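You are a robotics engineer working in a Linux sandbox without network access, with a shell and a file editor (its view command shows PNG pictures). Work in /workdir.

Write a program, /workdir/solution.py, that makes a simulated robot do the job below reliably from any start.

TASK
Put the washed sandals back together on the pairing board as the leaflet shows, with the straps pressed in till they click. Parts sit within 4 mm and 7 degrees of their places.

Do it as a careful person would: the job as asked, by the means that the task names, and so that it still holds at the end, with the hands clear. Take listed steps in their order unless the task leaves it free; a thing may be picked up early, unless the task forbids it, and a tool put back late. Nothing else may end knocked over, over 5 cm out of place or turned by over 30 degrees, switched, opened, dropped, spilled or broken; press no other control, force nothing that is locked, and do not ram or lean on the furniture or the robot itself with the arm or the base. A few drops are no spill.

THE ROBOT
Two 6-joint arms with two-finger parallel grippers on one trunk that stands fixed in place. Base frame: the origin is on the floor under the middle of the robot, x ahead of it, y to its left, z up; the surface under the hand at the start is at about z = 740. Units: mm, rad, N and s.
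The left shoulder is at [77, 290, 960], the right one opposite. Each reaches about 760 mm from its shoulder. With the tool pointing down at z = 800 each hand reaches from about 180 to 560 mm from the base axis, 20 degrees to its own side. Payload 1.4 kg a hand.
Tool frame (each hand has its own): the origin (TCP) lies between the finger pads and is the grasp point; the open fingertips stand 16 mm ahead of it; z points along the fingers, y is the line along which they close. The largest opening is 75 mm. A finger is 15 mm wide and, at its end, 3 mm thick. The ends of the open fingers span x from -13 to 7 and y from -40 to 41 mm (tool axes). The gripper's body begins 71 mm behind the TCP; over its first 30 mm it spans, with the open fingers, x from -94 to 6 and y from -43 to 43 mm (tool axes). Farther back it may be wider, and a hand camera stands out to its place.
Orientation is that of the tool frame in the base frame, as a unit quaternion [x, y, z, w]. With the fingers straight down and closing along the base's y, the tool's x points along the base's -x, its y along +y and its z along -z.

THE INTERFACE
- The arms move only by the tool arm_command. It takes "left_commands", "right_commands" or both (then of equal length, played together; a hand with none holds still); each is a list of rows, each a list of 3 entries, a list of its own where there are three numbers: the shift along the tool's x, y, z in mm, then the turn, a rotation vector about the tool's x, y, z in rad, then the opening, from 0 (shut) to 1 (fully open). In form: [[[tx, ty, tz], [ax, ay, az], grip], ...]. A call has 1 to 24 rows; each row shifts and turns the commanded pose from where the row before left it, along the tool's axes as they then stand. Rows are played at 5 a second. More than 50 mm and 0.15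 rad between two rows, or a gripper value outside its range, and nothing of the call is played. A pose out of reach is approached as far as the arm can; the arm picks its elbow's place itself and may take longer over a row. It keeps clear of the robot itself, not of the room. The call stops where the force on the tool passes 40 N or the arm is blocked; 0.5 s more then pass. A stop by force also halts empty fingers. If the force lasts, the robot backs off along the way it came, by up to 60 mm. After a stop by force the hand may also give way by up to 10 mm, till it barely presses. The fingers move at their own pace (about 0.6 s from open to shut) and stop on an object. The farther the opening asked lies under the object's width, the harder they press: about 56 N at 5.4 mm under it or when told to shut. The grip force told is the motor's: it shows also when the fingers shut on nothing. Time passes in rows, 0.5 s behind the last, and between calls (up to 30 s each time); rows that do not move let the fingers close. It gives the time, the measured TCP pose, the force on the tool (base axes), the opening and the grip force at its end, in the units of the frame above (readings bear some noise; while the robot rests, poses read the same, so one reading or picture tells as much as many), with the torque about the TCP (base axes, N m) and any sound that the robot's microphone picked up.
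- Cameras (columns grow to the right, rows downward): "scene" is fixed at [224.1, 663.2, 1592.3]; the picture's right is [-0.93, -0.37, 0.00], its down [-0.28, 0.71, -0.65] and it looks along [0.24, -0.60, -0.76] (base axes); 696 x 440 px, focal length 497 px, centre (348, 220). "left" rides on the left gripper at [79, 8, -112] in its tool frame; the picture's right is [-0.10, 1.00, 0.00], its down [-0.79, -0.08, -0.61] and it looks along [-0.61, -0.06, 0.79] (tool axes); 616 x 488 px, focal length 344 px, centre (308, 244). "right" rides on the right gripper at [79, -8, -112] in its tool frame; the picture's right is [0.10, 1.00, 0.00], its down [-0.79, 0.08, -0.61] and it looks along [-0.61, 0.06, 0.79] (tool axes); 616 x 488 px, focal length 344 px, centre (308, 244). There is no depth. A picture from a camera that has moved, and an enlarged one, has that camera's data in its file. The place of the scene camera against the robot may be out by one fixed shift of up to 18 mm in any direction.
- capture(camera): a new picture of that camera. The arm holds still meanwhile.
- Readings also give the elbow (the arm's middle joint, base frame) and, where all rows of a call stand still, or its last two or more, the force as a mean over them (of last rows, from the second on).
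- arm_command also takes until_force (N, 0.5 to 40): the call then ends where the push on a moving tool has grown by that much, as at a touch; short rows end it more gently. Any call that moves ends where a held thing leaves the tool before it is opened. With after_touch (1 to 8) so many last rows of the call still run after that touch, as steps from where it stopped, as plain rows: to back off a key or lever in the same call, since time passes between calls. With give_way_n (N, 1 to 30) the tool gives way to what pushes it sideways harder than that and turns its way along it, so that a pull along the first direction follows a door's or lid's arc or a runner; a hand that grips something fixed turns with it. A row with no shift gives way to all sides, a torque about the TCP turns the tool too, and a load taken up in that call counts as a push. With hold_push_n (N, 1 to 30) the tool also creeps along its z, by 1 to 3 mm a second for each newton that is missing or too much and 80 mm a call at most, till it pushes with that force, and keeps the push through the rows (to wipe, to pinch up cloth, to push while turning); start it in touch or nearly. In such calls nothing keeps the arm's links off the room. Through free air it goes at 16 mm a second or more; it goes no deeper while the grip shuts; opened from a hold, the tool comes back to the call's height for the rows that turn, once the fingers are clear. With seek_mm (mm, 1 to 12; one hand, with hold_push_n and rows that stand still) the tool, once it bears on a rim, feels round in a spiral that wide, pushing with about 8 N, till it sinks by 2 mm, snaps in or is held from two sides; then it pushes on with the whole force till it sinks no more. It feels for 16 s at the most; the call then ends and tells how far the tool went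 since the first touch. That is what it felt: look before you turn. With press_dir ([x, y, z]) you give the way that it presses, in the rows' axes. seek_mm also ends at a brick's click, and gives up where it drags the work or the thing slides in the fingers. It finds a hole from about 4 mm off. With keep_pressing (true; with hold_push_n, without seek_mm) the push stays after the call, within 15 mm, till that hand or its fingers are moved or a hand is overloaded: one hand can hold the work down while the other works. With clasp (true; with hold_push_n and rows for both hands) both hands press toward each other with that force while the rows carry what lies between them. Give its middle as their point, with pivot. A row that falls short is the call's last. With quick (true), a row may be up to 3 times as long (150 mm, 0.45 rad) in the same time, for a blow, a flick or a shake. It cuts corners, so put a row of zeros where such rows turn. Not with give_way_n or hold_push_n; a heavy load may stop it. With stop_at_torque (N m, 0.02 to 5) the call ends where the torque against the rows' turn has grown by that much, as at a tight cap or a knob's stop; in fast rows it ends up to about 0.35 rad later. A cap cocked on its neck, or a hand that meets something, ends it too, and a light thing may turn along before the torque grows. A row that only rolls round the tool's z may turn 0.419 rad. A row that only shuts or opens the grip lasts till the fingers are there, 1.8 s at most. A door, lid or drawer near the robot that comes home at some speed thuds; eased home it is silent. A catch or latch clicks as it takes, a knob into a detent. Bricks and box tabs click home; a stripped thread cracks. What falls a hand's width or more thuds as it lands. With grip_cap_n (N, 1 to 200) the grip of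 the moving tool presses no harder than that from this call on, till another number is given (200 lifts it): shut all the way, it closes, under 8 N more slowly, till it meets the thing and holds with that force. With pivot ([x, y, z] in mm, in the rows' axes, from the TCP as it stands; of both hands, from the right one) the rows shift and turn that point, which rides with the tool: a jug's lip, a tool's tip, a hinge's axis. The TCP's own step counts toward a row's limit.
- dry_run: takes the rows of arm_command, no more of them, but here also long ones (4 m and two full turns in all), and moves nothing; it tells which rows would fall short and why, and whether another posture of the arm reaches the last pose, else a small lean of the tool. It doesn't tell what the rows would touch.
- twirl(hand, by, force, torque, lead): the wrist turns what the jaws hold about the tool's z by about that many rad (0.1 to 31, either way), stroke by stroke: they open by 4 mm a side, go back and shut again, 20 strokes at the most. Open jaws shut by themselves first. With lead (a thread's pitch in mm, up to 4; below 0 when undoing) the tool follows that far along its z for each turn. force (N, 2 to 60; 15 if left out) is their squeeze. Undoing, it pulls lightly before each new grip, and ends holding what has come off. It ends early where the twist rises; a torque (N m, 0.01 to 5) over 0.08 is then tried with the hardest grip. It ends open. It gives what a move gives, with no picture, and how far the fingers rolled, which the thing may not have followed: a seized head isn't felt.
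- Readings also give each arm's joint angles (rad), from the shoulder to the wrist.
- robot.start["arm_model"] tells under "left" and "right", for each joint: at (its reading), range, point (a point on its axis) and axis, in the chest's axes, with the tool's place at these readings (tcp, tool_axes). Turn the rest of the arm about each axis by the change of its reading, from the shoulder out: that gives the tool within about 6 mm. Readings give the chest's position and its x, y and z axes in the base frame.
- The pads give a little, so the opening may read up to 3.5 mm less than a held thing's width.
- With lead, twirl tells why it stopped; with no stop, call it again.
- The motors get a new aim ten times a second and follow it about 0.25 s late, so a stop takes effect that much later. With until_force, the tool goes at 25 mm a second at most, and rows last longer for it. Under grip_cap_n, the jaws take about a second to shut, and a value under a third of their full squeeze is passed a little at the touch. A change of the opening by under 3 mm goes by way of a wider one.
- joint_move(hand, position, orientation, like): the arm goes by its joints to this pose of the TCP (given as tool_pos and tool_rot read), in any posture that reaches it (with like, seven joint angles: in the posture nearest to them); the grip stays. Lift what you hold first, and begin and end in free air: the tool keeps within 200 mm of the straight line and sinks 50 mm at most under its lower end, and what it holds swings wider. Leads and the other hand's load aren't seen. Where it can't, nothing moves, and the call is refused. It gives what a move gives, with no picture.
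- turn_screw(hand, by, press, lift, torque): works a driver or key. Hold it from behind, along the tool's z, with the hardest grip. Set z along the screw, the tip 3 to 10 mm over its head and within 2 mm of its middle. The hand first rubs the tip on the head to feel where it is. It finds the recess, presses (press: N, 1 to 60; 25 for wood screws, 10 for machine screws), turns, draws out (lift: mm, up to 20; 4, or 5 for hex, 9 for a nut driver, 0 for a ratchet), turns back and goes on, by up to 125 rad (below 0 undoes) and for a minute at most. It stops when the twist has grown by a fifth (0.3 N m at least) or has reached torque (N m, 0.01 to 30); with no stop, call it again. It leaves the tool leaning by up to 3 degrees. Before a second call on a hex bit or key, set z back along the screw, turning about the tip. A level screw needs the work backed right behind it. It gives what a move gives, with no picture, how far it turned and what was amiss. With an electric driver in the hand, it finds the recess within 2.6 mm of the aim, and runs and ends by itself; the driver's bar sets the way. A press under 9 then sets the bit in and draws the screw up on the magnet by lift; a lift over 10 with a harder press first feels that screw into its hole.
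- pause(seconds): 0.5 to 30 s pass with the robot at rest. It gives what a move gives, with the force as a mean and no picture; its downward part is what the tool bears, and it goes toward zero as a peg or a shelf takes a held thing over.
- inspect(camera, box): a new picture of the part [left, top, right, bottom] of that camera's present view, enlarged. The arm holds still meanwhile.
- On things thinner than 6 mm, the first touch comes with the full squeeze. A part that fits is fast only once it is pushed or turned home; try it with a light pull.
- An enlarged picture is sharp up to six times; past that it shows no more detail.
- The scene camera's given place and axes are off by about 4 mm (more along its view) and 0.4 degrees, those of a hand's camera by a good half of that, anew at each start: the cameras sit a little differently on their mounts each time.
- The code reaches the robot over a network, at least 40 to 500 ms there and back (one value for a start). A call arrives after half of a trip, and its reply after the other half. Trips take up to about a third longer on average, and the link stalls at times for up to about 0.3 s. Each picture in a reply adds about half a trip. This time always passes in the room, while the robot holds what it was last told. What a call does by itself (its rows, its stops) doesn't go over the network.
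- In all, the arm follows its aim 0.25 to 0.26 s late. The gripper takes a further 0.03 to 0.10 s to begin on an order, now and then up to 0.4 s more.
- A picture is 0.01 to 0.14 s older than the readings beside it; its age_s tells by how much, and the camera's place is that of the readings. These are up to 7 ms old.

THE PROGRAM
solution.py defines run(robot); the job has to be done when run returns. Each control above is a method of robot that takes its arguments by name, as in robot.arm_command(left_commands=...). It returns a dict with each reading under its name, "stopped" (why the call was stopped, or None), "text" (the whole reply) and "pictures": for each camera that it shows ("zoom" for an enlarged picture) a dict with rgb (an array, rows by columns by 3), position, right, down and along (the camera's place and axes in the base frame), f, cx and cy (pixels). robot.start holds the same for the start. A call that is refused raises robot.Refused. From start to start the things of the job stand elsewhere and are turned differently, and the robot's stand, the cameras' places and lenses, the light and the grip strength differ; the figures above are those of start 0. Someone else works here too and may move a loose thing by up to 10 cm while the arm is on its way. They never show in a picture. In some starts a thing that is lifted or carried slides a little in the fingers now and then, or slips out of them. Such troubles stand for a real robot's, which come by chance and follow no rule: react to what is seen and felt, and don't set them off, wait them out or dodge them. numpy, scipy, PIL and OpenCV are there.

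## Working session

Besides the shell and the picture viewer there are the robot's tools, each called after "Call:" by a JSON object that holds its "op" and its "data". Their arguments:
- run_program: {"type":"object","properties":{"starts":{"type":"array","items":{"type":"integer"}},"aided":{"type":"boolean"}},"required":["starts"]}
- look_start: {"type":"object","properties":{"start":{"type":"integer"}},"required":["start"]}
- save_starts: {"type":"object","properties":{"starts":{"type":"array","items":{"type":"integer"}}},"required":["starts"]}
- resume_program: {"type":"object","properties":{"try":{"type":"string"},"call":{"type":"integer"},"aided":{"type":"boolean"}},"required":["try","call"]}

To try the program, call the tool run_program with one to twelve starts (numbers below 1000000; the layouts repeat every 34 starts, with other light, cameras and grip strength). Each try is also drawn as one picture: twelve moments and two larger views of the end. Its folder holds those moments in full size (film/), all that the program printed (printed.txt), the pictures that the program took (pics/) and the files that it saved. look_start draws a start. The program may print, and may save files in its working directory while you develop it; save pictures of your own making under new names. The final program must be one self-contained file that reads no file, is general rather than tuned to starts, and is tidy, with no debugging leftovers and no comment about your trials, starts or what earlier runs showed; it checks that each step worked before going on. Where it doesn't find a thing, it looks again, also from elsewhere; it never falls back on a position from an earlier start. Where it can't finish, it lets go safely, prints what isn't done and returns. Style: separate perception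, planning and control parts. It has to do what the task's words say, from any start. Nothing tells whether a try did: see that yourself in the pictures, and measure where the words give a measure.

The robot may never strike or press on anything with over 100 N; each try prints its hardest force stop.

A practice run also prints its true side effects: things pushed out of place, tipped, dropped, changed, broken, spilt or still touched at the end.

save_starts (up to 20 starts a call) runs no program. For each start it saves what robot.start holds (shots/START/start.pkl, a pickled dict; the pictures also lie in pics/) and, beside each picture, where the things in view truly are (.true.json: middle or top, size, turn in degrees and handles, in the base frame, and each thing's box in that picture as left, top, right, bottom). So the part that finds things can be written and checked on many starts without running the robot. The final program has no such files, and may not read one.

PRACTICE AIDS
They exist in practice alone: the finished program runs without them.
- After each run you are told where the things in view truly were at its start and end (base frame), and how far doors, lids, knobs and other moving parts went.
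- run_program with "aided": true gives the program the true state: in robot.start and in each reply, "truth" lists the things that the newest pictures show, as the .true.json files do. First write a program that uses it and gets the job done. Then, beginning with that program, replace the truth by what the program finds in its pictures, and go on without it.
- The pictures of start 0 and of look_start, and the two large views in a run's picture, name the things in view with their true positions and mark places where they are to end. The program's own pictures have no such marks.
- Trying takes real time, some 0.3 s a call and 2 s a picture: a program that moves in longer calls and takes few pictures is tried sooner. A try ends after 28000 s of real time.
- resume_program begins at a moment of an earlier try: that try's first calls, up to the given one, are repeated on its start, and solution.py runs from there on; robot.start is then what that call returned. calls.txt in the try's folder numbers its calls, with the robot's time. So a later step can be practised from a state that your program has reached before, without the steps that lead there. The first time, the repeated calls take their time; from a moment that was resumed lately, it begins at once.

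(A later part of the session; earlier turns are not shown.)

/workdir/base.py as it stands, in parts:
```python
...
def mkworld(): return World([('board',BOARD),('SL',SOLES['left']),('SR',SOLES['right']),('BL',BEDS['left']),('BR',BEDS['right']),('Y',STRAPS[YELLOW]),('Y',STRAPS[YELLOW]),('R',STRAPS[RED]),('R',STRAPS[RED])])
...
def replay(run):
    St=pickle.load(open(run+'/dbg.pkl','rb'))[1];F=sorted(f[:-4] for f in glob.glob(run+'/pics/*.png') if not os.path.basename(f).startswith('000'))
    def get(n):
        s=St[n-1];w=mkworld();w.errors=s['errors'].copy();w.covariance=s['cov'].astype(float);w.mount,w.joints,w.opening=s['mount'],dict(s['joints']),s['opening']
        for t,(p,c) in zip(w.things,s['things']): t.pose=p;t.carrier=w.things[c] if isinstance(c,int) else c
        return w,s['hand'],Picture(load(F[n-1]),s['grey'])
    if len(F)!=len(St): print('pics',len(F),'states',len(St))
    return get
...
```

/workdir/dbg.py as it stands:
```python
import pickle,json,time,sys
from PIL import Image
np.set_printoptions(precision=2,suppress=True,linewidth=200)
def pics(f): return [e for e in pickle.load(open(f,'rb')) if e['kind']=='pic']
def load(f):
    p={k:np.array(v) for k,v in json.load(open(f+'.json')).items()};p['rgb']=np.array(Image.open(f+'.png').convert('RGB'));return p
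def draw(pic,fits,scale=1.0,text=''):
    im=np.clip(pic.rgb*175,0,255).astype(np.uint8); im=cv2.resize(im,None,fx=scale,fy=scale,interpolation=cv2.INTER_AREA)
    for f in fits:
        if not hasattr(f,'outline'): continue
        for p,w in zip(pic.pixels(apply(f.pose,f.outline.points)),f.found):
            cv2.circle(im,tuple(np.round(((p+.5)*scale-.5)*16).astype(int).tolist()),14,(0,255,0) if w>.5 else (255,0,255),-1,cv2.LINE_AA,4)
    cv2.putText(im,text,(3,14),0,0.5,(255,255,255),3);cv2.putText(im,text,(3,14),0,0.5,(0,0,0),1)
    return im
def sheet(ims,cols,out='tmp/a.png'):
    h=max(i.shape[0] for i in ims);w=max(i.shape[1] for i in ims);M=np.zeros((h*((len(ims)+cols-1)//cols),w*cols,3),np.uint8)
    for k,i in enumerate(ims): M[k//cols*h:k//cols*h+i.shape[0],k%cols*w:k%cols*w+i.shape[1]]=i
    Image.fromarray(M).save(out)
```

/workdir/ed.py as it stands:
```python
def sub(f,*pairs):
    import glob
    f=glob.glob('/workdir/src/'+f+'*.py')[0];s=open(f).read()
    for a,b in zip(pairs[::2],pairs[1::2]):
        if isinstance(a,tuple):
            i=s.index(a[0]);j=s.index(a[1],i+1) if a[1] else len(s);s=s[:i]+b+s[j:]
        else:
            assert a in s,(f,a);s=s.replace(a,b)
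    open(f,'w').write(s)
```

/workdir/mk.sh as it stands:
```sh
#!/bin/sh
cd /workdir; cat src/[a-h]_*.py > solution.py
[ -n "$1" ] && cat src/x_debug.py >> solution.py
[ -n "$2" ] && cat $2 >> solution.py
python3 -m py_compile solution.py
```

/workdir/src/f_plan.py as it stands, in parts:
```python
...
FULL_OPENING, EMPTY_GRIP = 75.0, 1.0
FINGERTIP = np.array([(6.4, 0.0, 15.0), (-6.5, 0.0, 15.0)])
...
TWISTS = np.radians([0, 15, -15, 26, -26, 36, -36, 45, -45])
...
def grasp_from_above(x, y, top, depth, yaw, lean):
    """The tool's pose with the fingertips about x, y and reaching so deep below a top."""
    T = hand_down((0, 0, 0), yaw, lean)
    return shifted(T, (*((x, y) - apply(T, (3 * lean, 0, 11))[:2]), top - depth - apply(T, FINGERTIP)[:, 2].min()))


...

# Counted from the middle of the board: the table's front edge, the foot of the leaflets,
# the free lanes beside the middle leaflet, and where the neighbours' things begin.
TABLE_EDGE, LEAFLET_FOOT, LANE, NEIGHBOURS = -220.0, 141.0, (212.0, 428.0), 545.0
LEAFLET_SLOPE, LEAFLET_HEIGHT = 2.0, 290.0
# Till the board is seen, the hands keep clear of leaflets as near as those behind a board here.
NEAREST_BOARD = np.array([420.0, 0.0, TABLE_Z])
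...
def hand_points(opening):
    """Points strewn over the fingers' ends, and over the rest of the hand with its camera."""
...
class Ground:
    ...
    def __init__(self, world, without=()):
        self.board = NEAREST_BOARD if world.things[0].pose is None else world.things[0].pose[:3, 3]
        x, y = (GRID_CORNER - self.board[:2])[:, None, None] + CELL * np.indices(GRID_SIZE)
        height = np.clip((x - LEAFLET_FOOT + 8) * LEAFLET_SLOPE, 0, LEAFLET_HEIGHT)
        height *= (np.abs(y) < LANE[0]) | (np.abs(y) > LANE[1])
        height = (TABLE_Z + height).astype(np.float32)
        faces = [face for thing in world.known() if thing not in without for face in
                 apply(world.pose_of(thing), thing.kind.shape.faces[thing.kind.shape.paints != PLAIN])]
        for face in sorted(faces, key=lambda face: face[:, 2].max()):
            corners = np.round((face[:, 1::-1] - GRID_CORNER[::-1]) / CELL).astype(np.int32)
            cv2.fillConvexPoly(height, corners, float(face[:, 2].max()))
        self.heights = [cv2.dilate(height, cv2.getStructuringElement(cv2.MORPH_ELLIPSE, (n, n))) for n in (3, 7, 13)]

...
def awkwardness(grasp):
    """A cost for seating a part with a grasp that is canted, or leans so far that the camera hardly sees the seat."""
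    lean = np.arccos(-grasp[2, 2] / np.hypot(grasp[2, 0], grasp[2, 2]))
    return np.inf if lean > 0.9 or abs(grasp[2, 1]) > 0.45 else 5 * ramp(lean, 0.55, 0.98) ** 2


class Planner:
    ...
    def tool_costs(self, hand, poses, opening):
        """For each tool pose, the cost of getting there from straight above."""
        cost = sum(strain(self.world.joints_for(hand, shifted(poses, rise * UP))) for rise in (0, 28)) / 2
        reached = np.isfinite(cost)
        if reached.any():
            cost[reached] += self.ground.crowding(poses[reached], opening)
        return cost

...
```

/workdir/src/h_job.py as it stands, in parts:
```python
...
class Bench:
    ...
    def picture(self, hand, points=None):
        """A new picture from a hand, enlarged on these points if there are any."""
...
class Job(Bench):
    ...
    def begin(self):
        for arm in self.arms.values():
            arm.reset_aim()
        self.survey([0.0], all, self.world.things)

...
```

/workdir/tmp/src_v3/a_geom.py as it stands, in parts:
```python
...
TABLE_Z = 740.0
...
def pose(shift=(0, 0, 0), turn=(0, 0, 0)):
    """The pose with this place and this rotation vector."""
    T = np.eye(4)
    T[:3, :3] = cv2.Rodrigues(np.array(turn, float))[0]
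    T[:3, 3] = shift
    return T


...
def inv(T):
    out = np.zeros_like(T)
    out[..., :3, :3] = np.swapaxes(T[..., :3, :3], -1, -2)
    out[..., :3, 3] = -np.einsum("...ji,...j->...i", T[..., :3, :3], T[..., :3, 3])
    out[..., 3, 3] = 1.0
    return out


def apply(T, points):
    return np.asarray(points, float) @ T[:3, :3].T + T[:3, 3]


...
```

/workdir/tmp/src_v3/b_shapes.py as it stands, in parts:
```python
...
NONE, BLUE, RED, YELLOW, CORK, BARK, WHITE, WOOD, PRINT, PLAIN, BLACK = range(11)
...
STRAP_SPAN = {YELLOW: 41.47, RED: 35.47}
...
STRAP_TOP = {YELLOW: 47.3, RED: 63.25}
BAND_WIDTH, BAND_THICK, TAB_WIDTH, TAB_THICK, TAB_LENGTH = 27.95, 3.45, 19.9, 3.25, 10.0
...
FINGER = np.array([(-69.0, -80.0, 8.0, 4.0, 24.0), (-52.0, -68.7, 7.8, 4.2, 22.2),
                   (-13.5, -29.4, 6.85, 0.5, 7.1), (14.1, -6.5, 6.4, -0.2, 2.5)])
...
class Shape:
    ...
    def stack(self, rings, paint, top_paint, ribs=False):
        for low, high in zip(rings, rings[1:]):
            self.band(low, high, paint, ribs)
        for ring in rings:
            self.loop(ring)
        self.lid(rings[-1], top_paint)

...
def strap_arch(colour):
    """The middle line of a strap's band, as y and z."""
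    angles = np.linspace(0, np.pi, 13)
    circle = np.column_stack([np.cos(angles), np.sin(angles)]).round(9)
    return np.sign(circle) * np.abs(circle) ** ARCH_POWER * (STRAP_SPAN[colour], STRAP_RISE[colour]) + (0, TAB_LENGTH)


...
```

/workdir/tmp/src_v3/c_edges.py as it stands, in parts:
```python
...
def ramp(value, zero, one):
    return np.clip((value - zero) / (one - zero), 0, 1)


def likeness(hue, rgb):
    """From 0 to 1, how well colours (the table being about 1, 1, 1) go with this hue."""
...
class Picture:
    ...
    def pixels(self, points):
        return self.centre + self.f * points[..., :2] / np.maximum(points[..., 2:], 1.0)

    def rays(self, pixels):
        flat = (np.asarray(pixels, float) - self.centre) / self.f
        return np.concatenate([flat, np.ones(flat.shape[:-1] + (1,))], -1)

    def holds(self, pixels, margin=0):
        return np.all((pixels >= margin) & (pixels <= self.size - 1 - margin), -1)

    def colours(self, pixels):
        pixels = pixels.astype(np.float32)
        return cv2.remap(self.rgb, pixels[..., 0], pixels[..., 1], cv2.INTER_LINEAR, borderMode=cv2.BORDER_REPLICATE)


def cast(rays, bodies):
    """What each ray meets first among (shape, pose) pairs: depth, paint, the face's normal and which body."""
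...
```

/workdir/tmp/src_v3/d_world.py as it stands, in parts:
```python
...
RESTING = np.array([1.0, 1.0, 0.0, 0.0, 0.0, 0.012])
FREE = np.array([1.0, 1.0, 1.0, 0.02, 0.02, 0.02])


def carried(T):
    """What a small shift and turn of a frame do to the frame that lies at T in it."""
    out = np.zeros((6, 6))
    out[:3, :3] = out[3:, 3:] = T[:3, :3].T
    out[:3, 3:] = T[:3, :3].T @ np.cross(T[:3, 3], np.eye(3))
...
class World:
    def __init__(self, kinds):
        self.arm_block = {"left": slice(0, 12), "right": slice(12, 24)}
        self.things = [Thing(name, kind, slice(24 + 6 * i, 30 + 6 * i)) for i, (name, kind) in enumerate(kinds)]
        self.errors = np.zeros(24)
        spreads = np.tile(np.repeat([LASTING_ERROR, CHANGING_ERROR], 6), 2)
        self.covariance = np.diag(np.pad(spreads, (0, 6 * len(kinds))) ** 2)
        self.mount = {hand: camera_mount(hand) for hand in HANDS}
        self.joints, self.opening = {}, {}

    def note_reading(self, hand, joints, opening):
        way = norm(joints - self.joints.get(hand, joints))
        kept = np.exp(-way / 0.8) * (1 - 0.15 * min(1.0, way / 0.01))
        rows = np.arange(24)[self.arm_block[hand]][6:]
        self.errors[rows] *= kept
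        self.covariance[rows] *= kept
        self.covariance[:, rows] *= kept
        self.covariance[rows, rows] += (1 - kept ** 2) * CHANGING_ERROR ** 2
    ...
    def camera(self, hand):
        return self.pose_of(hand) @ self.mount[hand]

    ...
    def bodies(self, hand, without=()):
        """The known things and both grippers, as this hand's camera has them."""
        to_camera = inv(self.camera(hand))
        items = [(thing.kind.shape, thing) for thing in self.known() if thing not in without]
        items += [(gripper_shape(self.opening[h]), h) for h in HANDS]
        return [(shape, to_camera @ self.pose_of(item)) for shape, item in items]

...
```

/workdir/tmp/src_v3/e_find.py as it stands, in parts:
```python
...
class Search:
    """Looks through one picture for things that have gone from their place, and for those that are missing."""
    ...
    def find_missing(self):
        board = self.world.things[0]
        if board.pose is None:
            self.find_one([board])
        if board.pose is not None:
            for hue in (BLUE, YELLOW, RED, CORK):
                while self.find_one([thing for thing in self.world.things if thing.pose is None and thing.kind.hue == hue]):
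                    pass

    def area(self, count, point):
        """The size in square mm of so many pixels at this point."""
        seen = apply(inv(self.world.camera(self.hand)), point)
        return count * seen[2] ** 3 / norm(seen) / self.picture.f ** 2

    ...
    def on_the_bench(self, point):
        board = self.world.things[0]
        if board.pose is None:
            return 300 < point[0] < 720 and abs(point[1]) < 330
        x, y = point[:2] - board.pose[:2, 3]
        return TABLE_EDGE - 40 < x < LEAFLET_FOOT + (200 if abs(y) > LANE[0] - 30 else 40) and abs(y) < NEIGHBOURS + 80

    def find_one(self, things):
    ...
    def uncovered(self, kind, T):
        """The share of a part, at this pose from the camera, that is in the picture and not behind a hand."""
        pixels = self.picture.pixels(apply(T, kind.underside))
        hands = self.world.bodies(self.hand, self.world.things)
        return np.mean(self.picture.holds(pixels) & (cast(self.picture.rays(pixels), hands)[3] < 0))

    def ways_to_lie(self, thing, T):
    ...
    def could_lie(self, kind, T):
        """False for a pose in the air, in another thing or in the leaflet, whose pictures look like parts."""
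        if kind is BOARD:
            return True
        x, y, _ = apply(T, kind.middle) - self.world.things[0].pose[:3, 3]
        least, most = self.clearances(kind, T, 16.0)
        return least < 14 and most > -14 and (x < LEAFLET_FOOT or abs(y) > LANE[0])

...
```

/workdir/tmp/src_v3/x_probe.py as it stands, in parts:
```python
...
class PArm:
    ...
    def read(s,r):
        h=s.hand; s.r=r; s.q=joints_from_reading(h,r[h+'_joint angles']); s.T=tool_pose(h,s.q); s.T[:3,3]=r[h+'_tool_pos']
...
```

```bash
cd /workdir && grep -n "STRAP_\|BAND_WIDTH\|TAB_LENGTH" src/b_shapes.py | head; sed -n '/^def strap_arch/,/^def gripper_shape/p' src/b_shapes.py; sed -n '/^def hand_down/,/^def /p' src/a_geom.py; cat plantest.py; python3 layouts.py | grep -E "^(8|15|22|32|33|5|26|29|4) "
```

```text
16:STRAP_X = {YELLOW: 40.9, RED: -17.95}
17:STRAP_SPAN = {YELLOW: 41.47, RED: 35.47}
18:STRAP_RISE = {YELLOW: 31.75, RED: 47.75}
19:STRAP_TOP = {YELLOW: 47.3, RED: 63.25}
20:BAND_WIDTH, BAND_THICK, TAB_WIDTH, TAB_THICK, TAB_LENGTH = 27.95, 3.45, 19.9, 3.25, 10.0
118:        x, span = STRAP_X[colour], STRAP_SPAN[colour]
143:    return np.sign(circle) * np.abs(circle) ** ARCH_POWER * (STRAP_SPAN[colour], STRAP_RISE[colour]) + (0, TAB_LENGTH)
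147:    shape, arch, span, top = Shape(), strap_arch(colour), STRAP_SPAN[colour], STRAP_TOP[colour]
149:    rails = np.array([[(x, *(middle + out * normal)) for x, out in oblong(0, 0, BAND_WIDTH, BAND_THICK)]
158:        shape.prism(oblong(0, side * span, TAB_WIDTH, TAB_THICK), 0, TAB_LENGTH, colour)
def strap_arch(colour):
    """The middle line of a strap's band, as y and z."""
    angles = np.linspace(0, np.pi, 13)
    circle = np.column_stack([np.cos(angles), np.sin(angles)]).round(9)
    return np.sign(circle) * np.abs(circle) ** ARCH_POWER * (STRAP_SPAN[colour], STRAP_RISE[colour]) + (0, TAB_LENGTH)


def strap_shape(colour):
    shape, arch, span, top = Shape(), strap_arch(colour), STRAP_SPAN[colour], STRAP_TOP[colour]
    outward = unit(np.gradient(arch, axis=0)[:, ::-1] * (1, -1))
    rails = np.array([[(x, *(middle + out * normal)) for x, out in oblong(0, 0, BAND_WIDTH, BAND_THICK)]
                      for middle, normal in zip(arch, outward)])
    for low, high in zip(rails, rails[1:]):
        shape.band(low, high, colour, ribs=True)
    for ring in rails:
        shape.edges.append((ring[2], ring[3]))
    shape.face(rails[0][::-1], colour)
    shape.face(rails[-1], colour)
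    for side in (1, -1):
        shape.prism(oblong(0, side * span, TAB_WIDTH, TAB_THICK), 0, TAB_LENGTH, colour)
    pad = oblong(0, 0, *PAD_SIZE)
    shape.stack([level(pad, top - PAD_HEIGHT[colour]), level(pad, top - PAD_BEVEL), level(inset(pad, PAD_BEVEL), top)],
                WHITE, WHITE, ribs=True)
    return shape.finish()


def board_shape():
    shape = Shape()
    shape.prism(oblong(0, 0, *BOARD_SIZE[:2]), -BOARD_SIZE[2], 0, WOOD)
    angles = np.pi + np.arange(6) * np.pi / 3
    for side in (1, -1):
        ring = level((inset(FOOT, -0.1) + SEAT) * (1, side), 0.1)
        ring = ring if side > 0 else np.roll(ring[::-1], 1, 0)
        shape.lid(ring, PRINT)
        shape.loop(ring)
        for peg in (PEGS + SEAT) * (1, side):
            around = peg + (PEG_RADIUS + 1) * np.column_stack([np.cos(angles), np.sin(angles)])
            shape.prism(around, 0, PEG_HEIGHT, PLAIN, edges=False)
    return shape.finish()


def gripper_shape(opening):
def hand_down(place, yaw=0.0, lean=0.0):
    """A tool pose with the fingers down, heading along yaw and leaning ahead by lean."""
    return pose(place, (0, 0, yaw)) @ pose(turn=(0, np.pi - lean, 0))


def drawn_up(T, rise):
exec(open('base.py').read())
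exec(open('src/h_job.py').read())
from layouts import layout,ab
for s in eval(sys.argv[1]):
    w=mkworld();L=layout(s);rng=np.random.default_rng(0);t0=time.time()
    w.joints={h:np.zeros(6) for h in HANDS}
    S=[x for x in L if ab.get(x['name']) in ('SL','SR')]
    bx,by=BOARDS[s] if 0 else pickle.load(open('boards.pkl','rb'))[s]
    w.put(w.things[0],flat_pose(bx,by,751.8,0),FREE)
    for x in L:
        t=next((t for t in w.things if t.name==ab.get(x['name']) and t.pose is None),None)
        if t is None: continue
        T=flat_pose(0,0,740,np.radians(x['yaw']));w.put(t,shifted(T,(*(x['centre']-apply(T,t.kind.middle))[:2],0)),FREE)
    j=Job.__new__(Job);j.world=w;line='%d (%d,%d): '%(s,bx,by)
    for seat in sum(leaflet_steps(w),[]):
        c=[t for t in w.known() if t.kind is seat.kind and t.carrier is None]
        if not c: line+='?? ';continue
        t=max(c,key=lambda t:SIDE[seat.side]*t.pose[1,3]);line+='| '+t.name+' '
        if [o for o in w.riders(None)[1:] if o is not t and j.distance(o,seat.kind,j.home(seat))<8]: line+='INWAY '
        for k in range(5):
            p=Planner(w,t,rng).transfer(j.arrivals(seat,[0.]))
            if p is None: line+='NONE!!! ';break
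            G=p.grasp;line+='%s%.0f'%(p.hand[0],p.cost)+('' if t.kind.flat else ':%d/%d'%(np.degrees(np.arctan2(-G[2,0],-G[2,2])).round(),np.degrees(np.arcsin(G[2,1])).round()))+('~%d'%np.degrees(yaw_of(p.twist)).round() if yaw_of(p.twist) else '')+' '
            if p.final: break
            w.put(t,p.goal,FREE)
        w.put(t,j.home(seat),FREE,seat.base)
    print(line,flush=True)
4 BL483,-542,13 BR496,263,-15 R396,134,167 R677,-470,-163 SL538,122,-9 SR519,-342,-22 Y384,-95,29 Y362,-254,-12
5 BL541,-352,165 BR570,452,-130 R754,377,142 R766,-285,129 SL531,239,-6 SR560,-209,6 Y418,97,-1 Y415,-12,-22/6 red scrap540,650,-90
8 BL497,-460,-160 BR485,288,174 R728,226,175 R640,-470,163 SL551,111,-172 SR493,-321,-3 Y374,3,26 Y419,-192,-6 red scrap540,550,-90 steel sie445,-735,-90
15 BL421,-386,154 BR402,425,4 R713,259,0 R573,-215,-98 SL413,227,-170 SR393,-186,-180 Y343,33,-86 Y330,-65,-1 red scrap490,650,-90 leaflet719,-131,-88
22 BL544,-470,-172 BR546,344,110 R703,230,155 R374,-290,-149 SL546,137,3 SR546,-300,176 Y383,216,145 Y380,-142,175 red scrap540,550,-90
26 BL450,-404,27 BR456,423,110 R726,294,-61 R730,-343,-68 SL490,211,-6 SR498,-202,-27 Y345,195,171 Y338,-61,-22 leaflet719,0,-90
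29 BL501,-379,112 BR531,418,-149 R643,246,-154 R744,-289,55 SL498,270,-3 SR475,-154,-7 Y380,97,8 Y390,-11,-10 steel sie445,-585,-90 red scrap540,700,-90 red drain542,-585,-90 wooden dr590,-585,-90 blue roll623,-585,-90
32 BL456,-424,-36 BR442,363,42 R724,258,177 R682,-345,95 SL528,184,3 SR519,-268,-4 Y341,-26,74 Y340,93,-21 steel sie395,-685,-90 red drain492,-685,-90 wooden dr540,-685,-90 blue roll573,-685,-90
33 BL408,-392,9 BR376,461,31 R627,369,-167 R673,-210,-170 SL364,276,-7 SR438,-182,14 Y325,130,178 Y276,8,3 steel sie345,-585,-90 red drain442,-585,-90 wooden dr490,-585,-90 blue roll523,-585,-90 leaflet672,99,-91 leaflet668,-590,-90
```

```bash
cd /workdir && sed -n '/^def drawn_up/,/^def /p' src/a_geom.py; grep -n -A6 "^FINGER = " src/b_shapes.py; grep -n "ARCH_POWER" src/b_shapes.py | head -1; cat > tmp/leg.py <<'EOF'
exec(open('base.py').read())
print(strap_arch(RED)[:7].round(1).tolist())
for lean in (36,42,48,54):
  for low in (8,13):
    T=grasp_from_above(-6,35,low,0,0,np.radians(lean))
    zs=np.linspace(15,-40,56)
    up=np.array([(np.interp(z,FINGER[:,0],FINGER[:,1]),0,z) for z in zs]);P=apply(T,up)
    tips,body=hand_points(26)
    print(lean,low,'TCP',T[:3,3].round(1),'tips',apply(T,FINGERTIP)[:,[0,2]].round(1).tolist(),'upper edge at x=-14: %.1f, -18: %.1f'%tuple(np.interp([14,18],-P[:,0],P[:,2])),'body low %.1f'%apply(T,body)[:,2].min())
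EOF
python3 tmp/leg.py
```

```text
def drawn_up(T, rise):
    """A tool pose lifted in the plane of its fingers, so that they keep their distance from what is between them."""
    way = unit(UP - T[2, 1] * T[:3, 1])
    return shifted(T, rise * way / max(way[2], 0.8))


def camera_mount(hand):
29:FINGER = np.array([(-69.0, -80.0, 8.0, 4.0, 24.0), (-52.0, -68.7, 7.8, 4.2, 22.2),
30-                   (-13.5, -29.4, 6.85, 0.5, 7.1), (14.1, -6.5, 6.4, -0.2, 2.5)])
31-
32-
33-def inset(outline, by):
34-    """An anticlockwise outline with each side moved inward."""
35-    along = unit(np.roll(outline, -1, 0) - outline)
21:ARCH_POWER = 0.75
[[35.5, 10.0], [34.6, 27.3], [31.8, 38.4], [27.4, 46.8], [21.1, 52.9], [12.9, 56.5], [0.0, 57.8]]
36 8 TCP [-10.9  35.   23.9] tips [[-7.3, 8.0], [3.1, 15.6]] upper edge at x=-14: 89.4, -18: 89.4 body low 37.5
36 13 TCP [-10.9  35.   28.9] tips [[-7.3, 13.0], [3.1, 20.6]] upper edge at x=-14: 94.4, -18: 94.4 body low 42.5
42 8 TCP [-11.7  35.   23.4] tips [[-6.4, 8.0], [3.1, 16.6]] upper edge at x=-14: 90.9, -18: 90.9 body low 35.1
42 13 TCP [-11.7  35.   28.4] tips [[-6.4, 13.0], [3.1, 21.6]] upper edge at x=-14: 95.9, -18: 95.9 body low 40.1
48 8 TCP [-12.5  35.   22.8] tips [[-5.6, 8.0], [3.0, 17.6]] upper edge at x=-14: 91.5, -18: 91.5 body low 22.8
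48 13 TCP [-12.5  35.   27.8] tips [[-5.6, 13.0], [3.0, 22.6]] upper edge at x=-14: 96.5, -18: 96.5 body low 27.8
54 8 TCP [-13.2  35.   22. ] tips [[-4.9, 8.0], [2.7, 18.4]] upper edge at x=-14: 91.2, -18: 91.2 body low 6.6
54 13 TCP [-13.2  35.   27. ] tips [[-4.9, 13.0], [2.7, 23.4]] upper edge at x=-14: 96.2, -18: 96.2 body low 11.6
```

```bash
cd /workdir && head -20 src/a_geom.py && cat > tmp/e2.py <<'EOF'
from ed import sub
sub('f_', 'TWISTS = np.radians([0, 15, -15, 26, -26, 36, -36, 45, -45])', 'TWISTS = np.radians([0, 15, -15, 26, -26])',
'''ALMOST_UPRIGHT = pose(turn=(0, -0.1, 0))
''', '''ALMOST_UPRIGHT = pose(turn=(0, -0.1, 0))

# The tool's pose on a part, the width between the fingers, a cost, and whether the part can be seated so.
Grasp = namedtuple("Grasp", "pose width cost seats", defaults=[True])
''', '"""Grasps across a sole or a footbed, as (tool pose, width, cost)."""', '"""Grasps across a sole or a footbed."""',
'''                yield grasp_from_above(x, middle.mean(), top, depth, yaw, lean), np.mean(left - right), cost + 2 * lean ** 2
''', '''                T = grasp_from_above(x, middle.mean(), top, depth, yaw, lean)
                yield Grasp(T, np.mean(left - right), cost + 2 * lean ** 2)
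''', '''    """Grasps of a standing strap, across its width at the pad."""
''', '''    """Grasps of a standing strap: across its width at the pad or, to move the narrow one, across its whole arch."""
''', '''                yield T, BAND_WIDTH, 1.2 * lean ** 2 + 3 * abs(cant) + 14 * cant ** 2
''', '''                yield Grasp(T, BAND_WIDTH, 1.2 * lean ** 2 + 3 * abs(cant) + 14 * cant ** 2)
    for yaw in (0, np.pi) if colour == RED else ():
        for lean in np.radians(np.arange(0, 50, 7)):
            yield Grasp(grasp_from_above(2 * np.cos(yaw), 0, STRAP_TOP[colour], 30, yaw, lean), 68.5, 1.0 + lean ** 2, False)
''', '''                yield to_strap @ grasp_from_above(-z, y, BAND_WIDTH, 14, yaw, lean), 9.0 if k == 6 else 5.5, 1 + lean + 2 * (k != 6)
''', '''                T = to_strap @ grasp_from_above(-z, y, BAND_WIDTH, 14, yaw, lean)
                yield Grasp(T, 9.0 if k == 6 else 5.5, 1 + lean + 2 * (k != 6), False)
''', '''            yield to_strap @ grasp_from_above(-13, side * (STRAP_SPAN[colour] - 1), BAND_WIDTH, 15, slope, lean), 4.5, 0.0
''', '''            T = to_strap @ grasp_from_above(-13, side * (STRAP_SPAN[colour] - 1), BAND_WIDTH, 15, slope, lean)
            yield Grasp(T, 4.5, 0.0, False)
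''', 'self.twist @ grasp[0], grasp[1]', 'self.twist @ grasp.pose, grasp.width',
'FULL_OPENING if twist else wide_enough(self.grasp, self.width)', 'FULL_OPENING if twist else wide_enough(grasp)',
'''def wide_enough(grasp, width):
    return min(FULL_OPENING, width + 22 + 30 * min(abs(grasp[2, 1]), 0.4))
''', '''def wide_enough(grasp):
    return min(FULL_OPENING, grasp.width + 22 + 30 * min(abs(grasp.pose[2, 1]), 0.4))
''', '''    lean = np.arccos(-grasp[2, 2] / np.hypot(grasp[2, 0], grasp[2, 2]))
    return np.inf if lean > 0.9 or abs(grasp[2, 1]) > 0.45 else 5 * ramp(lean, 0.55, 0.98) ** 2
''', '''    lean = abs(np.arctan2(grasp.pose[2, 0], -grasp.pose[2, 2]))
    return 5 * ramp(lean, 0.55, 0.98) ** 2 if grasp.seats and lean < 0.9 else np.inf
''', '"""A cost for seating a part with a grasp that is canted, or leans so far that the camera hardly sees the seat."""',
'"""A cost for seating a part with a grasp that leans so far that the camera hardly sees the seat."""',
'''        columns = [self.tool_costs(hand, poses @ G, opening or wide_enough(G, width)) + cost / 2 for G, width, cost in grasps]
''', '''        columns = [self.tool_costs(hand, poses @ grasp.pose, opening or wide_enough(grasp)) + grasp.cost / 2 for grasp in grasps]
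''', 'abs((here @ grasp)[2, 1]) for grasp, _, _ in grasps', 'abs((here @ grasp.pose)[2, 1]) for grasp in grasps',
'awkwardness(grasp) for grasp, _, _ in grasps', 'awkwardness(grasp) for grasp in grasps',
'TWISTS[:1 if lying else 5 if kind.flat else 9]', 'TWISTS[:1] if lying else TWISTS')
sub('a_', 'import cv2\n', 'from collections import namedtuple\n\nimport cv2\n')
EOF
PYTHONPATH=. python3 tmp/e2.py && ./mk.sh && sed -i "s/+('~%d'/+('' if p.width<60 or t.kind.flat else 'A')+('~%d'/" plantest.py && python3 plantest.py "[4,5,8,15,22,26,29,32,33]" 2>&1 | tail -60 | cut -c1-200
```

```text
"""Puts a pair of sandals together on the pairing board: soles, footbeds, toe straps, instep straps.

Perception lays the parts' known shapes onto the hand cameras' pictures. Planning chooses an arm, a grasp and a
way for each part. Control lines the part up by sight, lets it sink into its seat and presses straps till they click.
"""

import cv2
import numpy as np
from scipy import ndimage
from scipy.optimize import linprog
from scipy.spatial.transform import Rotation

# ======================================================================================
# Geometry. Poses are 4 x 4 matrices, lengths are mm, angles rad.
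# ======================================================================================

UP = np.array([0.0, 0.0, 1.0])
TABLE_Z = 740.0
HANDS = ("left", "right")
SIDE = {"left": 1.0, "right": -1.0}
4 (560,-100): | SL l1 | SR r0 | BL r0 | BR l6 r1 | Y r3:35/-15 | Y r1:-14/10 | R r1:35/-5 | R r7:49/0A r0:-14/0 
5 (560,0): | SL l0 | SR r0 | BL r7 r1 | BR l7 l1 | Y l3:35/15 | Y r3:35/-15 | R l12:56/-22 l1:28/5 | R r11:56/-22 r1:28/-5 
8 (560,-100): | SL l6 r0 | SR r0 | BL r5 r0 | BR l6 r0 | Y r3:35/-15 | Y r1:-14/10 | R l8:49/0A r1:35/-5 | R r4:14/-22 
15 (510,0): | SL l5 l0 | SR r5 r0 | BL r6 r1 | BR l1 | Y l1:28/5 | Y r1:28/-5 | R l21:56/15~26 l0:21/0 | R r0:21/0 
22 (560,-100): | SL l1 | SR r9 r2 | BL r6 r0 | BR l5 r0 | Y r3:35/-15 | Y r1:-14/10 | R l7:49/0A r1:35/-5 | R r0:-14/0 
26 (510,0): | SL l0 | SR r0 | BL r1 | BR l1 | Y l1:28/5 | Y r1:28/-5 | R l7:49/-15 | R r5:49/-10 
29 (560,50): | SL l0 | SR r0 | BL r6 l1 | BR l6 l1 | Y l2:-14/-10 | Y r4:35/-15 | R l2:35/10 | R r9:56/10 r1:35/-5 
32 (510,-50): | SL l0 | SR r0 | BL r0 | BR l1 | Y l1:35/5 | Y r0:-14/0 | R l7:49/0A l0:28/0 | R r2:42/0 
33 (460,50): | SL l0 | SR r0 | BL r1 | BR l0 | Y l0:14/0 | Y r0:28/0 | R l2:21/15 | R r16:42/-15~-26 
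```

```bash
cd /workdir && ls shots/15 shots/15/pics 2>/dev/null | head -20; python3 - <<'EOF'
from PIL import Image
import glob
ims=[]
for s in (15,33):
    f=sorted(glob.glob(f'shots/{s}/**/*scene*.png',recursive=True))[0]
    ims.append(Image.open(f).convert('RGB'))
W=sum(i.width for i in ims);o=Image.new('RGB',(W,ims[0].height));x=0
for i in ims:o.paste(i,(x,0));x+=i.width
o.save('tmp/a.png')
EOF
python3 - <<'EOF'
import json,glob
for s in (15,33):
  for f in glob.glob(f'/workdir/shots/{s}/**/*scene*.true.json',recursive=True):
    d=json.load(open(f))
    for t in (d if isinstance(d,list) else d.get('things',d)):
        if 'leaf' in t['name'] or 'board' in t['name']: print(s,{k:v for k,v in t.items() if k!='box'})
EOF
```

```text
shots/15:
pics
start.pkl

shots/15/pics:
000_left.json
000_left.png
000_left.true.json
000_right.json
000_right.png
000_right.true.json
000_scene.json
000_scene.png
000_scene.true.json
15 {'name': 'leaflet', 'centre': [719.0, -131.0, 883.0], 'size': [420.0, 145.0, 287.0], 'yaw': -88.0, 'tilt': 0, 'foot_top_z': [740.0, 1027.0]}
33 {'name': 'wooden draining board', 'centre': [490.0, -585.0, 748.0], 'size': [150.0, 140.0, 16.0], 'yaw': -90.0, 'tilt': 0, 'foot_top_z': [740.0, 756.0]}
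33 {'name': 'leaflet', 'centre': [672.0, 99.0, 883.0], 'size': [420.0, 145.0, 287.0], 'yaw': -91.0, 'tilt': 0, 'foot_top_z': [740.0, 1027.0]}
33 {'name': 'leaflet', 'centre': [668.0, -590.0, 883.0], 'size': [420.0, 145.0, 287.0], 'yaw': -90.0, 'tilt': 0, 'foot_top_z': [740.0, 1027.0]}
```

View /workdir/tmp/a.png

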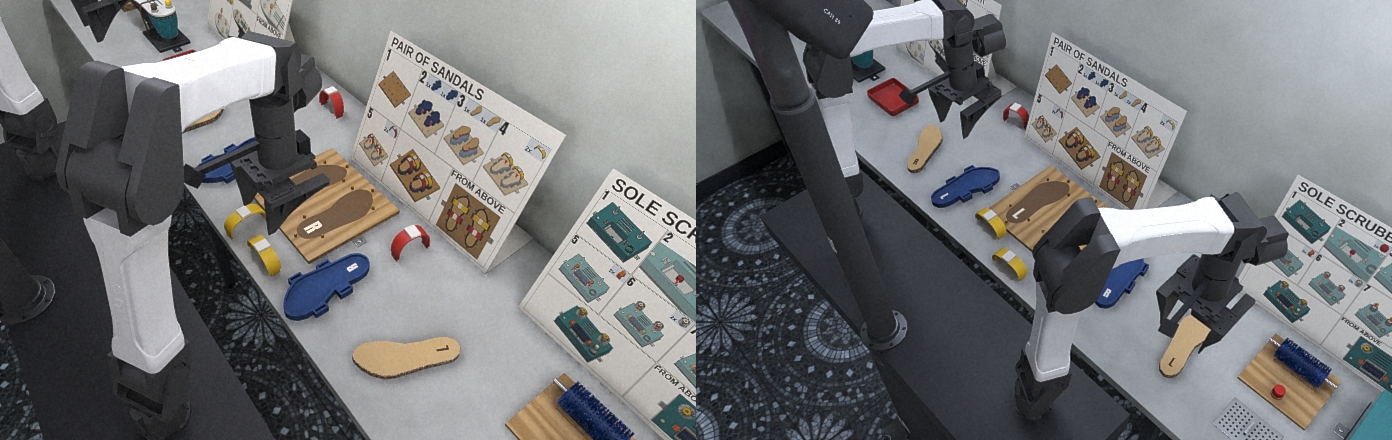

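```bash
cd /workdir && python3 - <<'EOF'
import json,glob,pickle
B=pickle.load(open('boards.pkl','rb'))
import os
for s in range(34):
  seen=set()
  for d0 in glob.glob('shots/*'):
    if int(os.path.basename(d0))%34!=s: continue
    for f in glob.glob(d0+'/**/*.true.json',recursive=True):
      d=json.load(open(f))
      for t in (d if isinstance(d,list) else d.get('things',d)):
        if 'leaf' in t['name']: seen.add((round(t['centre'][0]-B[s][0]),round(t['centre'][1]-B[s][1]),round(t['yaw'])))
  print(s,tuple(int(v) for v in B[s]),sorted(seen))
EOF
ls shots | wc -l
```

```text
0 (560, 0) []
1 (560, -50) []
2 (460, 100) [(215, -50, -90)]
3 (460, -50) [(207, -6, -91)]
4 (560, -100) []
5 (560, 0) []
6 (460, 0) [(209, -5, -89)]
7 (560, -50) []
8 (560, -100) []
9 (510, 100) [(211, -1, -91)]
10 (510, 50) [(209, 7, -91)]
11 (510, 50) [(205, 10, -91)]
12 (560, 50) []
13 (510, 50) [(208, -640, -90), (211, 0, -90)]
14 (560, 0) []
15 (510, 0) [(209, -131, -88)]
16 (560, -50) []
17 (460, -50) [(212, 105, -90)]
18 (510, -50) [(208, -640, -90)]
19 (510, -100) [(215, -10, -90)]
20 (460, 100) [(209, 0, -90)]
21 (510, -50) []
22 (560, -100) []
23 (560, 50) [(209, 0, -90)]
24 (510, 0) [(214, 7, -90)]
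25 (460, -50) [(208, 9, -88)]
26 (510, 0) [(209, 0, -90)]
27 (460, 50) [(208, -640, -90), (210, 14, -90)]
28 (560, 50) []
29 (560, 50) []
30 (510, 100) [(208, -640, -90)]
31 (510, -50) [(215, -7, -90)]
32 (510, -50) []
33 (460, 50) [(208, -640, -90), (212, 49, -91)]
40
```

```bash
cd /workdir && cat base.py; sed -n '/^class Picture/,/^class Outline/p' src/c_edges.py | head -70; sed -n '/^def likeness/,/^def \|^class /p' src/*.py | head -30; ls runs/022_start49/pics | head -12; grep -E "found|PICK" runs/022_start49/log.txt | head -11 | cut -c1-60
```

```text
import glob
for f in sorted(glob.glob('src/[a-g]_*.py'))+['dbg.py']: exec(compile(open(f).read(),f,'exec'))
def mkworld(): return World([('board',BOARD),('SL',SOLES['left']),('SR',SOLES['right']),('BL',BEDS['left']),('BR',BEDS['right']),('Y',STRAPS[YELLOW]),('Y',STRAPS[YELLOW]),('R',STRAPS[RED]),('R',STRAPS[RED])])
import os
def replay(run):
    St=pickle.load(open(run+'/dbg.pkl','rb'))[1];F=sorted(f[:-4] for f in glob.glob(run+'/pics/*.png') if not os.path.basename(f).startswith('000'))
    def get(n):
        s=St[n-1];w=mkworld();w.errors=s['errors'].copy();w.covariance=s['cov'].astype(float);w.mount,w.joints,w.opening=s['mount'],dict(s['joints']),s['opening']
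        for t,(p,c) in zip(w.things,s['things']): t.pose=p;t.carrier=w.things[c] if isinstance(c,int) else c
        return w,s['hand'],Picture(load(F[n-1]),s['grey'])
    if len(F)!=len(St): print('pics',len(F),'states',len(St))
    return get
IDX=dict(zip('board SL SR BL BR Y1 Y2 R1 R2'.split(),range(9)))
class Picture:
    """A picture with its colours balanced on the grey table. Poses here are in its camera's frame."""

    def __init__(self, shot, grey=None):
        rgb = np.asarray(shot["rgb"], np.float32)
        self.grey = self.table_grey(rgb) if grey is None else grey
        self.rgb = cv2.GaussianBlur(rgb, (0, 0), 0.6) / self.grey
        self.f, self.centre = float(shot["f"]), np.array([shot["cx"], shot["cy"]]) - 0.5
        self.size = np.array(rgb.shape[1::-1])
        self.read_pose = pose(shot["position"])
        axes = np.column_stack([shot["right"], shot["down"], shot["along"]])
        self.read_pose[:3, :3] = Rotation.from_matrix(axes).as_matrix()

    @staticmethod
    def table_grey(rgb):
        pixels = cv2.resize(rgb, None, fx=0.2, fy=0.2, interpolation=cv2.INTER_AREA).reshape(-1, 3) + 1
        grey = np.ones(3, np.float32)
        for spread in (1.5, 1.2):
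            ratio = (pixels / grey).max(1) / (pixels / grey).min(1)
            pale = pixels[ratio <= max(spread, np.percentile(ratio, 5))]
            grey = np.median(pale[pale[:, 1] >= 0.6 * np.percentile(pale[:, 1], 95)], axis=0)
        return grey.astype(np.float32)

    def pixels(self, points):
        return self.centre + self.f * points[..., :2] / np.maximum(points[..., 2:], 1.0)

    def rays(self, pixels):
        flat = (np.asarray(pixels, float) - self.centre) / self.f
        return np.concatenate([flat, np.ones(flat.shape[:-1] + (1,))], -1)

    def holds(self, pixels, margin=0):
        return np.all((pixels >= margin) & (pixels <= self.size - 1 - margin), -1)

    def colours(self, pixels):
        pixels = pixels.astype(np.float32)
        return cv2.remap(self.rgb, pixels[..., 0], pixels[..., 1], cv2.INTER_LINEAR, borderMode=cv2.BORDER_REPLICATE)


def cast(rays, bodies):
    """What each ray meets first among (shape, pose) pairs: depth, paint, the face's normal and which body."""
    depth, paint = np.full(len(rays), 1e6), np.full(len(rays), NONE)
    normal, which = np.zeros((len(rays), 3)), np.full(len(rays), -1)
    for index, (shape, T) in enumerate(bodies):
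        faces, normals = apply(T, shape.faces), shape.normals @ T[:3, :3].T
        offsets = np.sum(normals * faces[:, 0], 1)
        front = np.flatnonzero((offsets < 0) & (faces[..., 2].max(1) > 1))
        near = np.arange(len(rays))
        if faces[..., 2].min() > 1:
            flat = (faces[..., :2] / faces[..., 2:]).reshape(-1, 2)
            near = np.flatnonzero(np.all((rays[:, :2] >= flat.min(0)) & (rays[:, :2] <= flat.max(0)), 1))
        if not len(front) or not len(near):
            continue
        walls = np.cross(faces[front], np.roll(faces[front], -1, 1))
        inside = rays[near] @ walls[:, 0].T <= 0
        for k in (1, 2, 3):
            inside &= rays[near] @ walls[:, k].T <= 0
        ray, face = np.nonzero(inside)
        ray, face = near[ray], front[face]
        reach = offsets[face] / np.minimum(np.sum(rays[ray] * normals[face], 1), -1e-9)
        order = np.argsort(-reach)
        order = order[reach[order] < depth[ray[order]]]
        ray, face = ray[order], face[order]
        depth[ray], paint[ray], normal[ray], which[ray] = reach[order], shape.paints[face], normals[face], index
    return depth, paint, normal, which


class Outline:
def likeness(hue, rgb):
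    """From 0 to 1, how well colours (the table being about 1, 1, 1) go with this hue."""
    logs = np.log(rgb + 0.02)
    red, blue = logs[..., 0] - logs[..., 1], logs[..., 2] - logs[..., 1]
    if hue == BLUE:
        return ramp(blue - red, 0.35, 0.65) * ramp(blue, 0.2, 0.35)
    if hue == RED:
        return ramp(red, 0.5, 0.8) * ramp(blue, -0.7, -0.4)
    if hue == YELLOW:
        return ramp(blue, -0.62, -0.9) * ramp(red, 0.5, 0.35)
    if hue == CORK:
        return ramp(red - blue, 0.15, 0.38) * ramp(red, 0.7, 0.5) * ramp(blue, -1.0, -0.75)
    grey = ramp(np.hypot(red, blue), 0.45, 0.25)
    if hue == WHITE:
        return grey * ramp(rgb[..., 1], 0.3, 0.5)
    if hue == BLACK:
        return grey * ramp(rgb[..., 1], 0.62, 0.45)
    return np.ones(rgb.shape[:-1], np.float32)


class Picture:
000_left.json
000_left.png
000_right.json
000_right.png
000_scene.json
000_scene.png
006_left.json
006_left.png
009_left.json
009_left.png
012_left.json
012_left.png
  10    p1 found board [511.7   8.5 750.4] yaw 1 tilt 0 shar
  10    p1 found SL [413.6 233.9 747.8] yaw -168 tilt 0 shar
  10    p1 found SR [ 404.2 -181.6  747.8] yaw -178 tilt 0 s
  10    p1 found Y1 [338.3 -61.3 763.6] yaw 0 tilt 0 share 0
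  10    p1 found Y2 [348.4  37.6 763.6] yaw 95 tilt 0 share 
  10    p1 found R1 [ 585.1 -208.1  771.6] yaw 83 tilt 0 sha
  20    p2 found R2 [721.3 263.4 771.6] yaw -0 tilt 0 share 
  20    p2 found BR [409.9 426.4 747. ] yaw 4 tilt 0 share 1
  43    p5 found BL [ 428.3 -387.4  747. ] yaw 153 tilt 0 sh
  43 PICK SL left cost 4.9 final 0 at -48 lean 0 cant 0 from
  93    p11 found SL [377.5 204.  747.8] yaw 60 tilt 0 share
```

```bash
cd /workdir && cat > tmp/leaf.py <<'EOF'
exec(open('base.py').read())
rows=[]
for r in ('022_start49','022_start67','022_start43','022_start42'):
    get=replay('runs/'+r);row=[]
    for n in (1,2,3):
        w2,_,_=get(n+1);w,h,pic=get(n)
        w.errors=w2.errors;b=w2.things[0].pose[:3,3]
        v,y=np.mgrid[290:0:-2,460:-460:-2]
        P=np.stack([b[0]+141+v/2,b[1]+y,740+v],-1)
        px=pic.pixels(apply(inv(w.camera(h)),P.reshape(-1,3))).reshape(*v.shape,2)
        im=pic.colours(px)*pic.holds(px)[...,None]
        row.append(np.clip(im*170,0,255).astype(np.uint8))
    rows.append(np.hstack(row))
from PIL import Image
Image.fromarray(np.vstack(rows)).save('tmp/a.png')
EOF
python3 tmp/leaf.py
```

```text
(no output)
```

View /workdir/tmp/a.png

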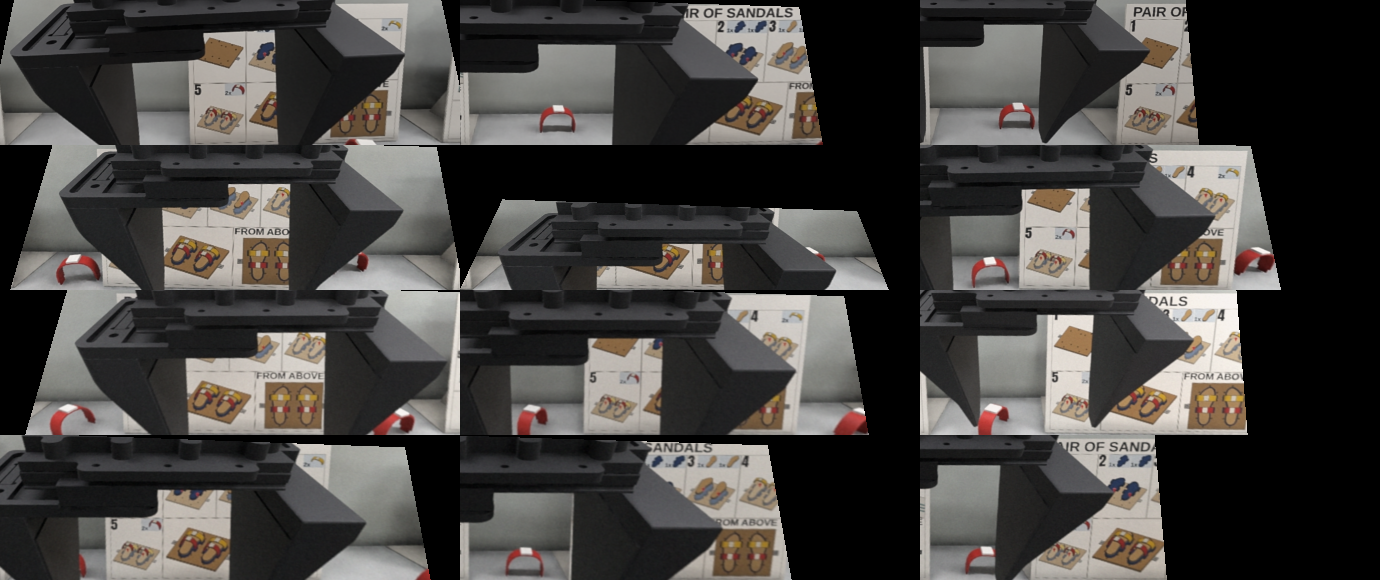

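```bash
cd /workdir && grep -n "LANE" src/[a-h]_*.py | cut -c1-60; cat > tmp/e3.py <<'EOF'
from ed import sub
sub('f_', '''# Counted from the middle of the board: the table's front edge, the foot of the leaflets,
# the free lanes beside the middle leaflet, and where the neighbours' things begin.
TABLE_EDGE, LEAFLET_FOOT, LANE, NEIGHBOURS = -220.0, 141.0, (212.0, 428.0), 545.0
LEAFLET_SLOPE, LEAFLET_HEIGHT = 2.0, 290.0
''', '', '(np.abs(y) < LANE[0]) | (np.abs(y) > LANE[1])', '(np.abs(y - world.leaflet_y()) < LEAFLET_HALF_WIDTH) | (np.abs(y) > OTHER_LEAFLETS)')
sub('d_', '''FREE = np.array([1.0, 1.0, 1.0, 0.02, 0.02, 0.02])
''', '''FREE = np.array([1.0, 1.0, 1.0, 0.02, 0.02, 0.02])
# Counted from the middle of the board: the table's front edge, the line on which the leaflets
# stand, and where the neighbours' leaflets and things begin.
TABLE_EDGE, LEAFLET_FOOT, OTHER_LEAFLETS, NEIGHBOURS = -220.0, 141.0, 428.0, 545.0
LEAFLET_SLOPE, LEAFLET_HEIGHT, LEAFLET_HALF_WIDTH, DRAWINGS_HALF_WIDTH = 2.0, 290.0, 214.0, 188.0
ALONG_LEAFLETS, DRAWING_HEIGHTS = np.arange(-400.0, 401, 5), (35, 50, 65, 80, 175, 188, 200)
''', '''        self.joints, self.opening = {}, {}
''', '''        self.joints, self.opening = {}, {}
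        self.drawings_seen, self.leaflet_looks = np.zeros((2, len(ALONG_LEAFLETS)))

    def leaflet_y(self):
        """How far to the left of the board the leaflet stands: on the stretch that shows the most drawings."""
        signs = (self.drawings_seen - 0.12 * self.leaflet_looks) / (self.leaflet_looks + 2)
        stretches = np.abs(ALONG_LEAFLETS[:, None] - ALONG_LEAFLETS) < DRAWINGS_HALF_WIDTH
        return ALONG_LEAFLETS[np.argmax(stretches @ signs - 0.002 * np.abs(ALONG_LEAFLETS))]
''')
sub('e_', '''        if board.pose is not None:
            for hue in''', '''        if board.pose is not None:
            self.note_drawings(board)
            for hue in''', '''    def area(self, count, point):
''', '''    def note_drawings(self, board):
        """Note where the plane of the leaflets shows brown drawings."""
        y, height = np.meshgrid(ALONG_LEAFLETS, DRAWING_HEIGHTS)
        points = np.stack([LEAFLET_FOOT + height / LEAFLET_SLOPE, y, height], -1) + (*board.pose[:2, 3], TABLE_Z)
        pixels = self.picture.pixels(apply(inv(self.world.camera(self.hand)), points))
        shown = self.unhidden(pixels.reshape(-1, 2), self.world.bodies(self.hand)).reshape(y.shape)
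        self.world.drawings_seen += np.sum(shown * likeness(CORK, self.picture.colours(pixels)), 0)
        self.world.leaflet_looks += shown.sum(0)

    def unhidden(self, pixels, bodies):
        return self.picture.holds(pixels) & (cast(self.picture.rays(pixels), bodies)[3] < 0)

    def area(self, count, point):
''', '''        return TABLE_EDGE - 40 < x < LEAFLET_FOOT + (200 if abs(y) > LANE[0] - 30 else 40) and abs(y) < NEIGHBOURS + 80
''', '''        beside_leaflet = abs(y - self.world.leaflet_y()) > LEAFLET_HALF_WIDTH - 30
        return TABLE_EDGE - 40 < x < LEAFLET_FOOT + (200 if beside_leaflet else 40) and abs(y) < NEIGHBOURS + 80
''', '''        hands = self.world.bodies(self.hand, self.world.things)
        return np.mean(self.picture.holds(pixels) & (cast(self.picture.rays(pixels), hands)[3] < 0))
''', '''        return self.unhidden(pixels, self.world.bodies(self.hand, self.world.things)).mean()
''', '(x < LEAFLET_FOOT or abs(y) > LANE[0])', '(x < LEAFLET_FOOT or abs(y - self.world.leaflet_y()) > LEAFLET_HALF_WIDTH)')
EOF
PYTHONPATH=. python3 tmp/e3.py && ./mk.sh && cat > tmp/leaf2.py <<'EOF'
exec(open('base.py').read())
for r in sorted(glob.glob('runs/02[012]_*')):
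    get=replay(r);acc=mkworld();out=[]
    for n in (1,2,3,4,5):
        w2,_,_=get(n+1);w,h,pic=get(n)
        if w2.things[0].pose is None: continue
        w.errors=w2.errors;w.things=w2.things;w.drawings_seen,w.leaflet_looks=acc.drawings_seen,acc.leaflet_looks
        Search(w,h,pic).note_drawings(w.things[0]);out.append(int(w.leaflet_y()))
    print(r,int(r.split('start')[1])%34,out)
EOF
python3 tmp/leaf2.py
```

```text
src/e_find.py:90:        return TABLE_EDGE - 40 < x < LEAFLE
src/e_find.py:197:        return least < 14 and most > -14 a
src/f_plan.py:101:TABLE_EDGE, LEAFLET_FOOT, LANE, NEIGHBOURS
src/f_plan.py:133:        height *= (np.abs(y) < LANE[0]) | 
runs/020_start5 5 [5, -10, -10, -10, -5]
runs/020_start7 7 [5, 5, -10, -10, -10]
runs/021_start1 1 [5, 5, 5, 5, 5]
runs/021_start14 14 [0, 25, 25, 25, 25]
runs/021_start29 29 [0, 0, -15, -15, -15]
runs/021_start8 8 [40, 25, 25, 25, 25]
runs/022_start35 1 [25, 10, 5, 5, 5]
runs/022_start36 2 [-25, -25, -60, -60, -55]
runs/022_start42 8 [40, 20, 20, 20, 20]
runs/022_start43 9 [5, 0, -5, -5, 0]
runs/022_start49 15 [-125, -125, -125, -125, -125]
runs/022_start56 22 [0, 0, 0, 0, 0]
runs/022_start66 32 [-30, -30, -30, -30, -30]
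runs/022_start67 33 [55, 55, 45, 45, 50]
```

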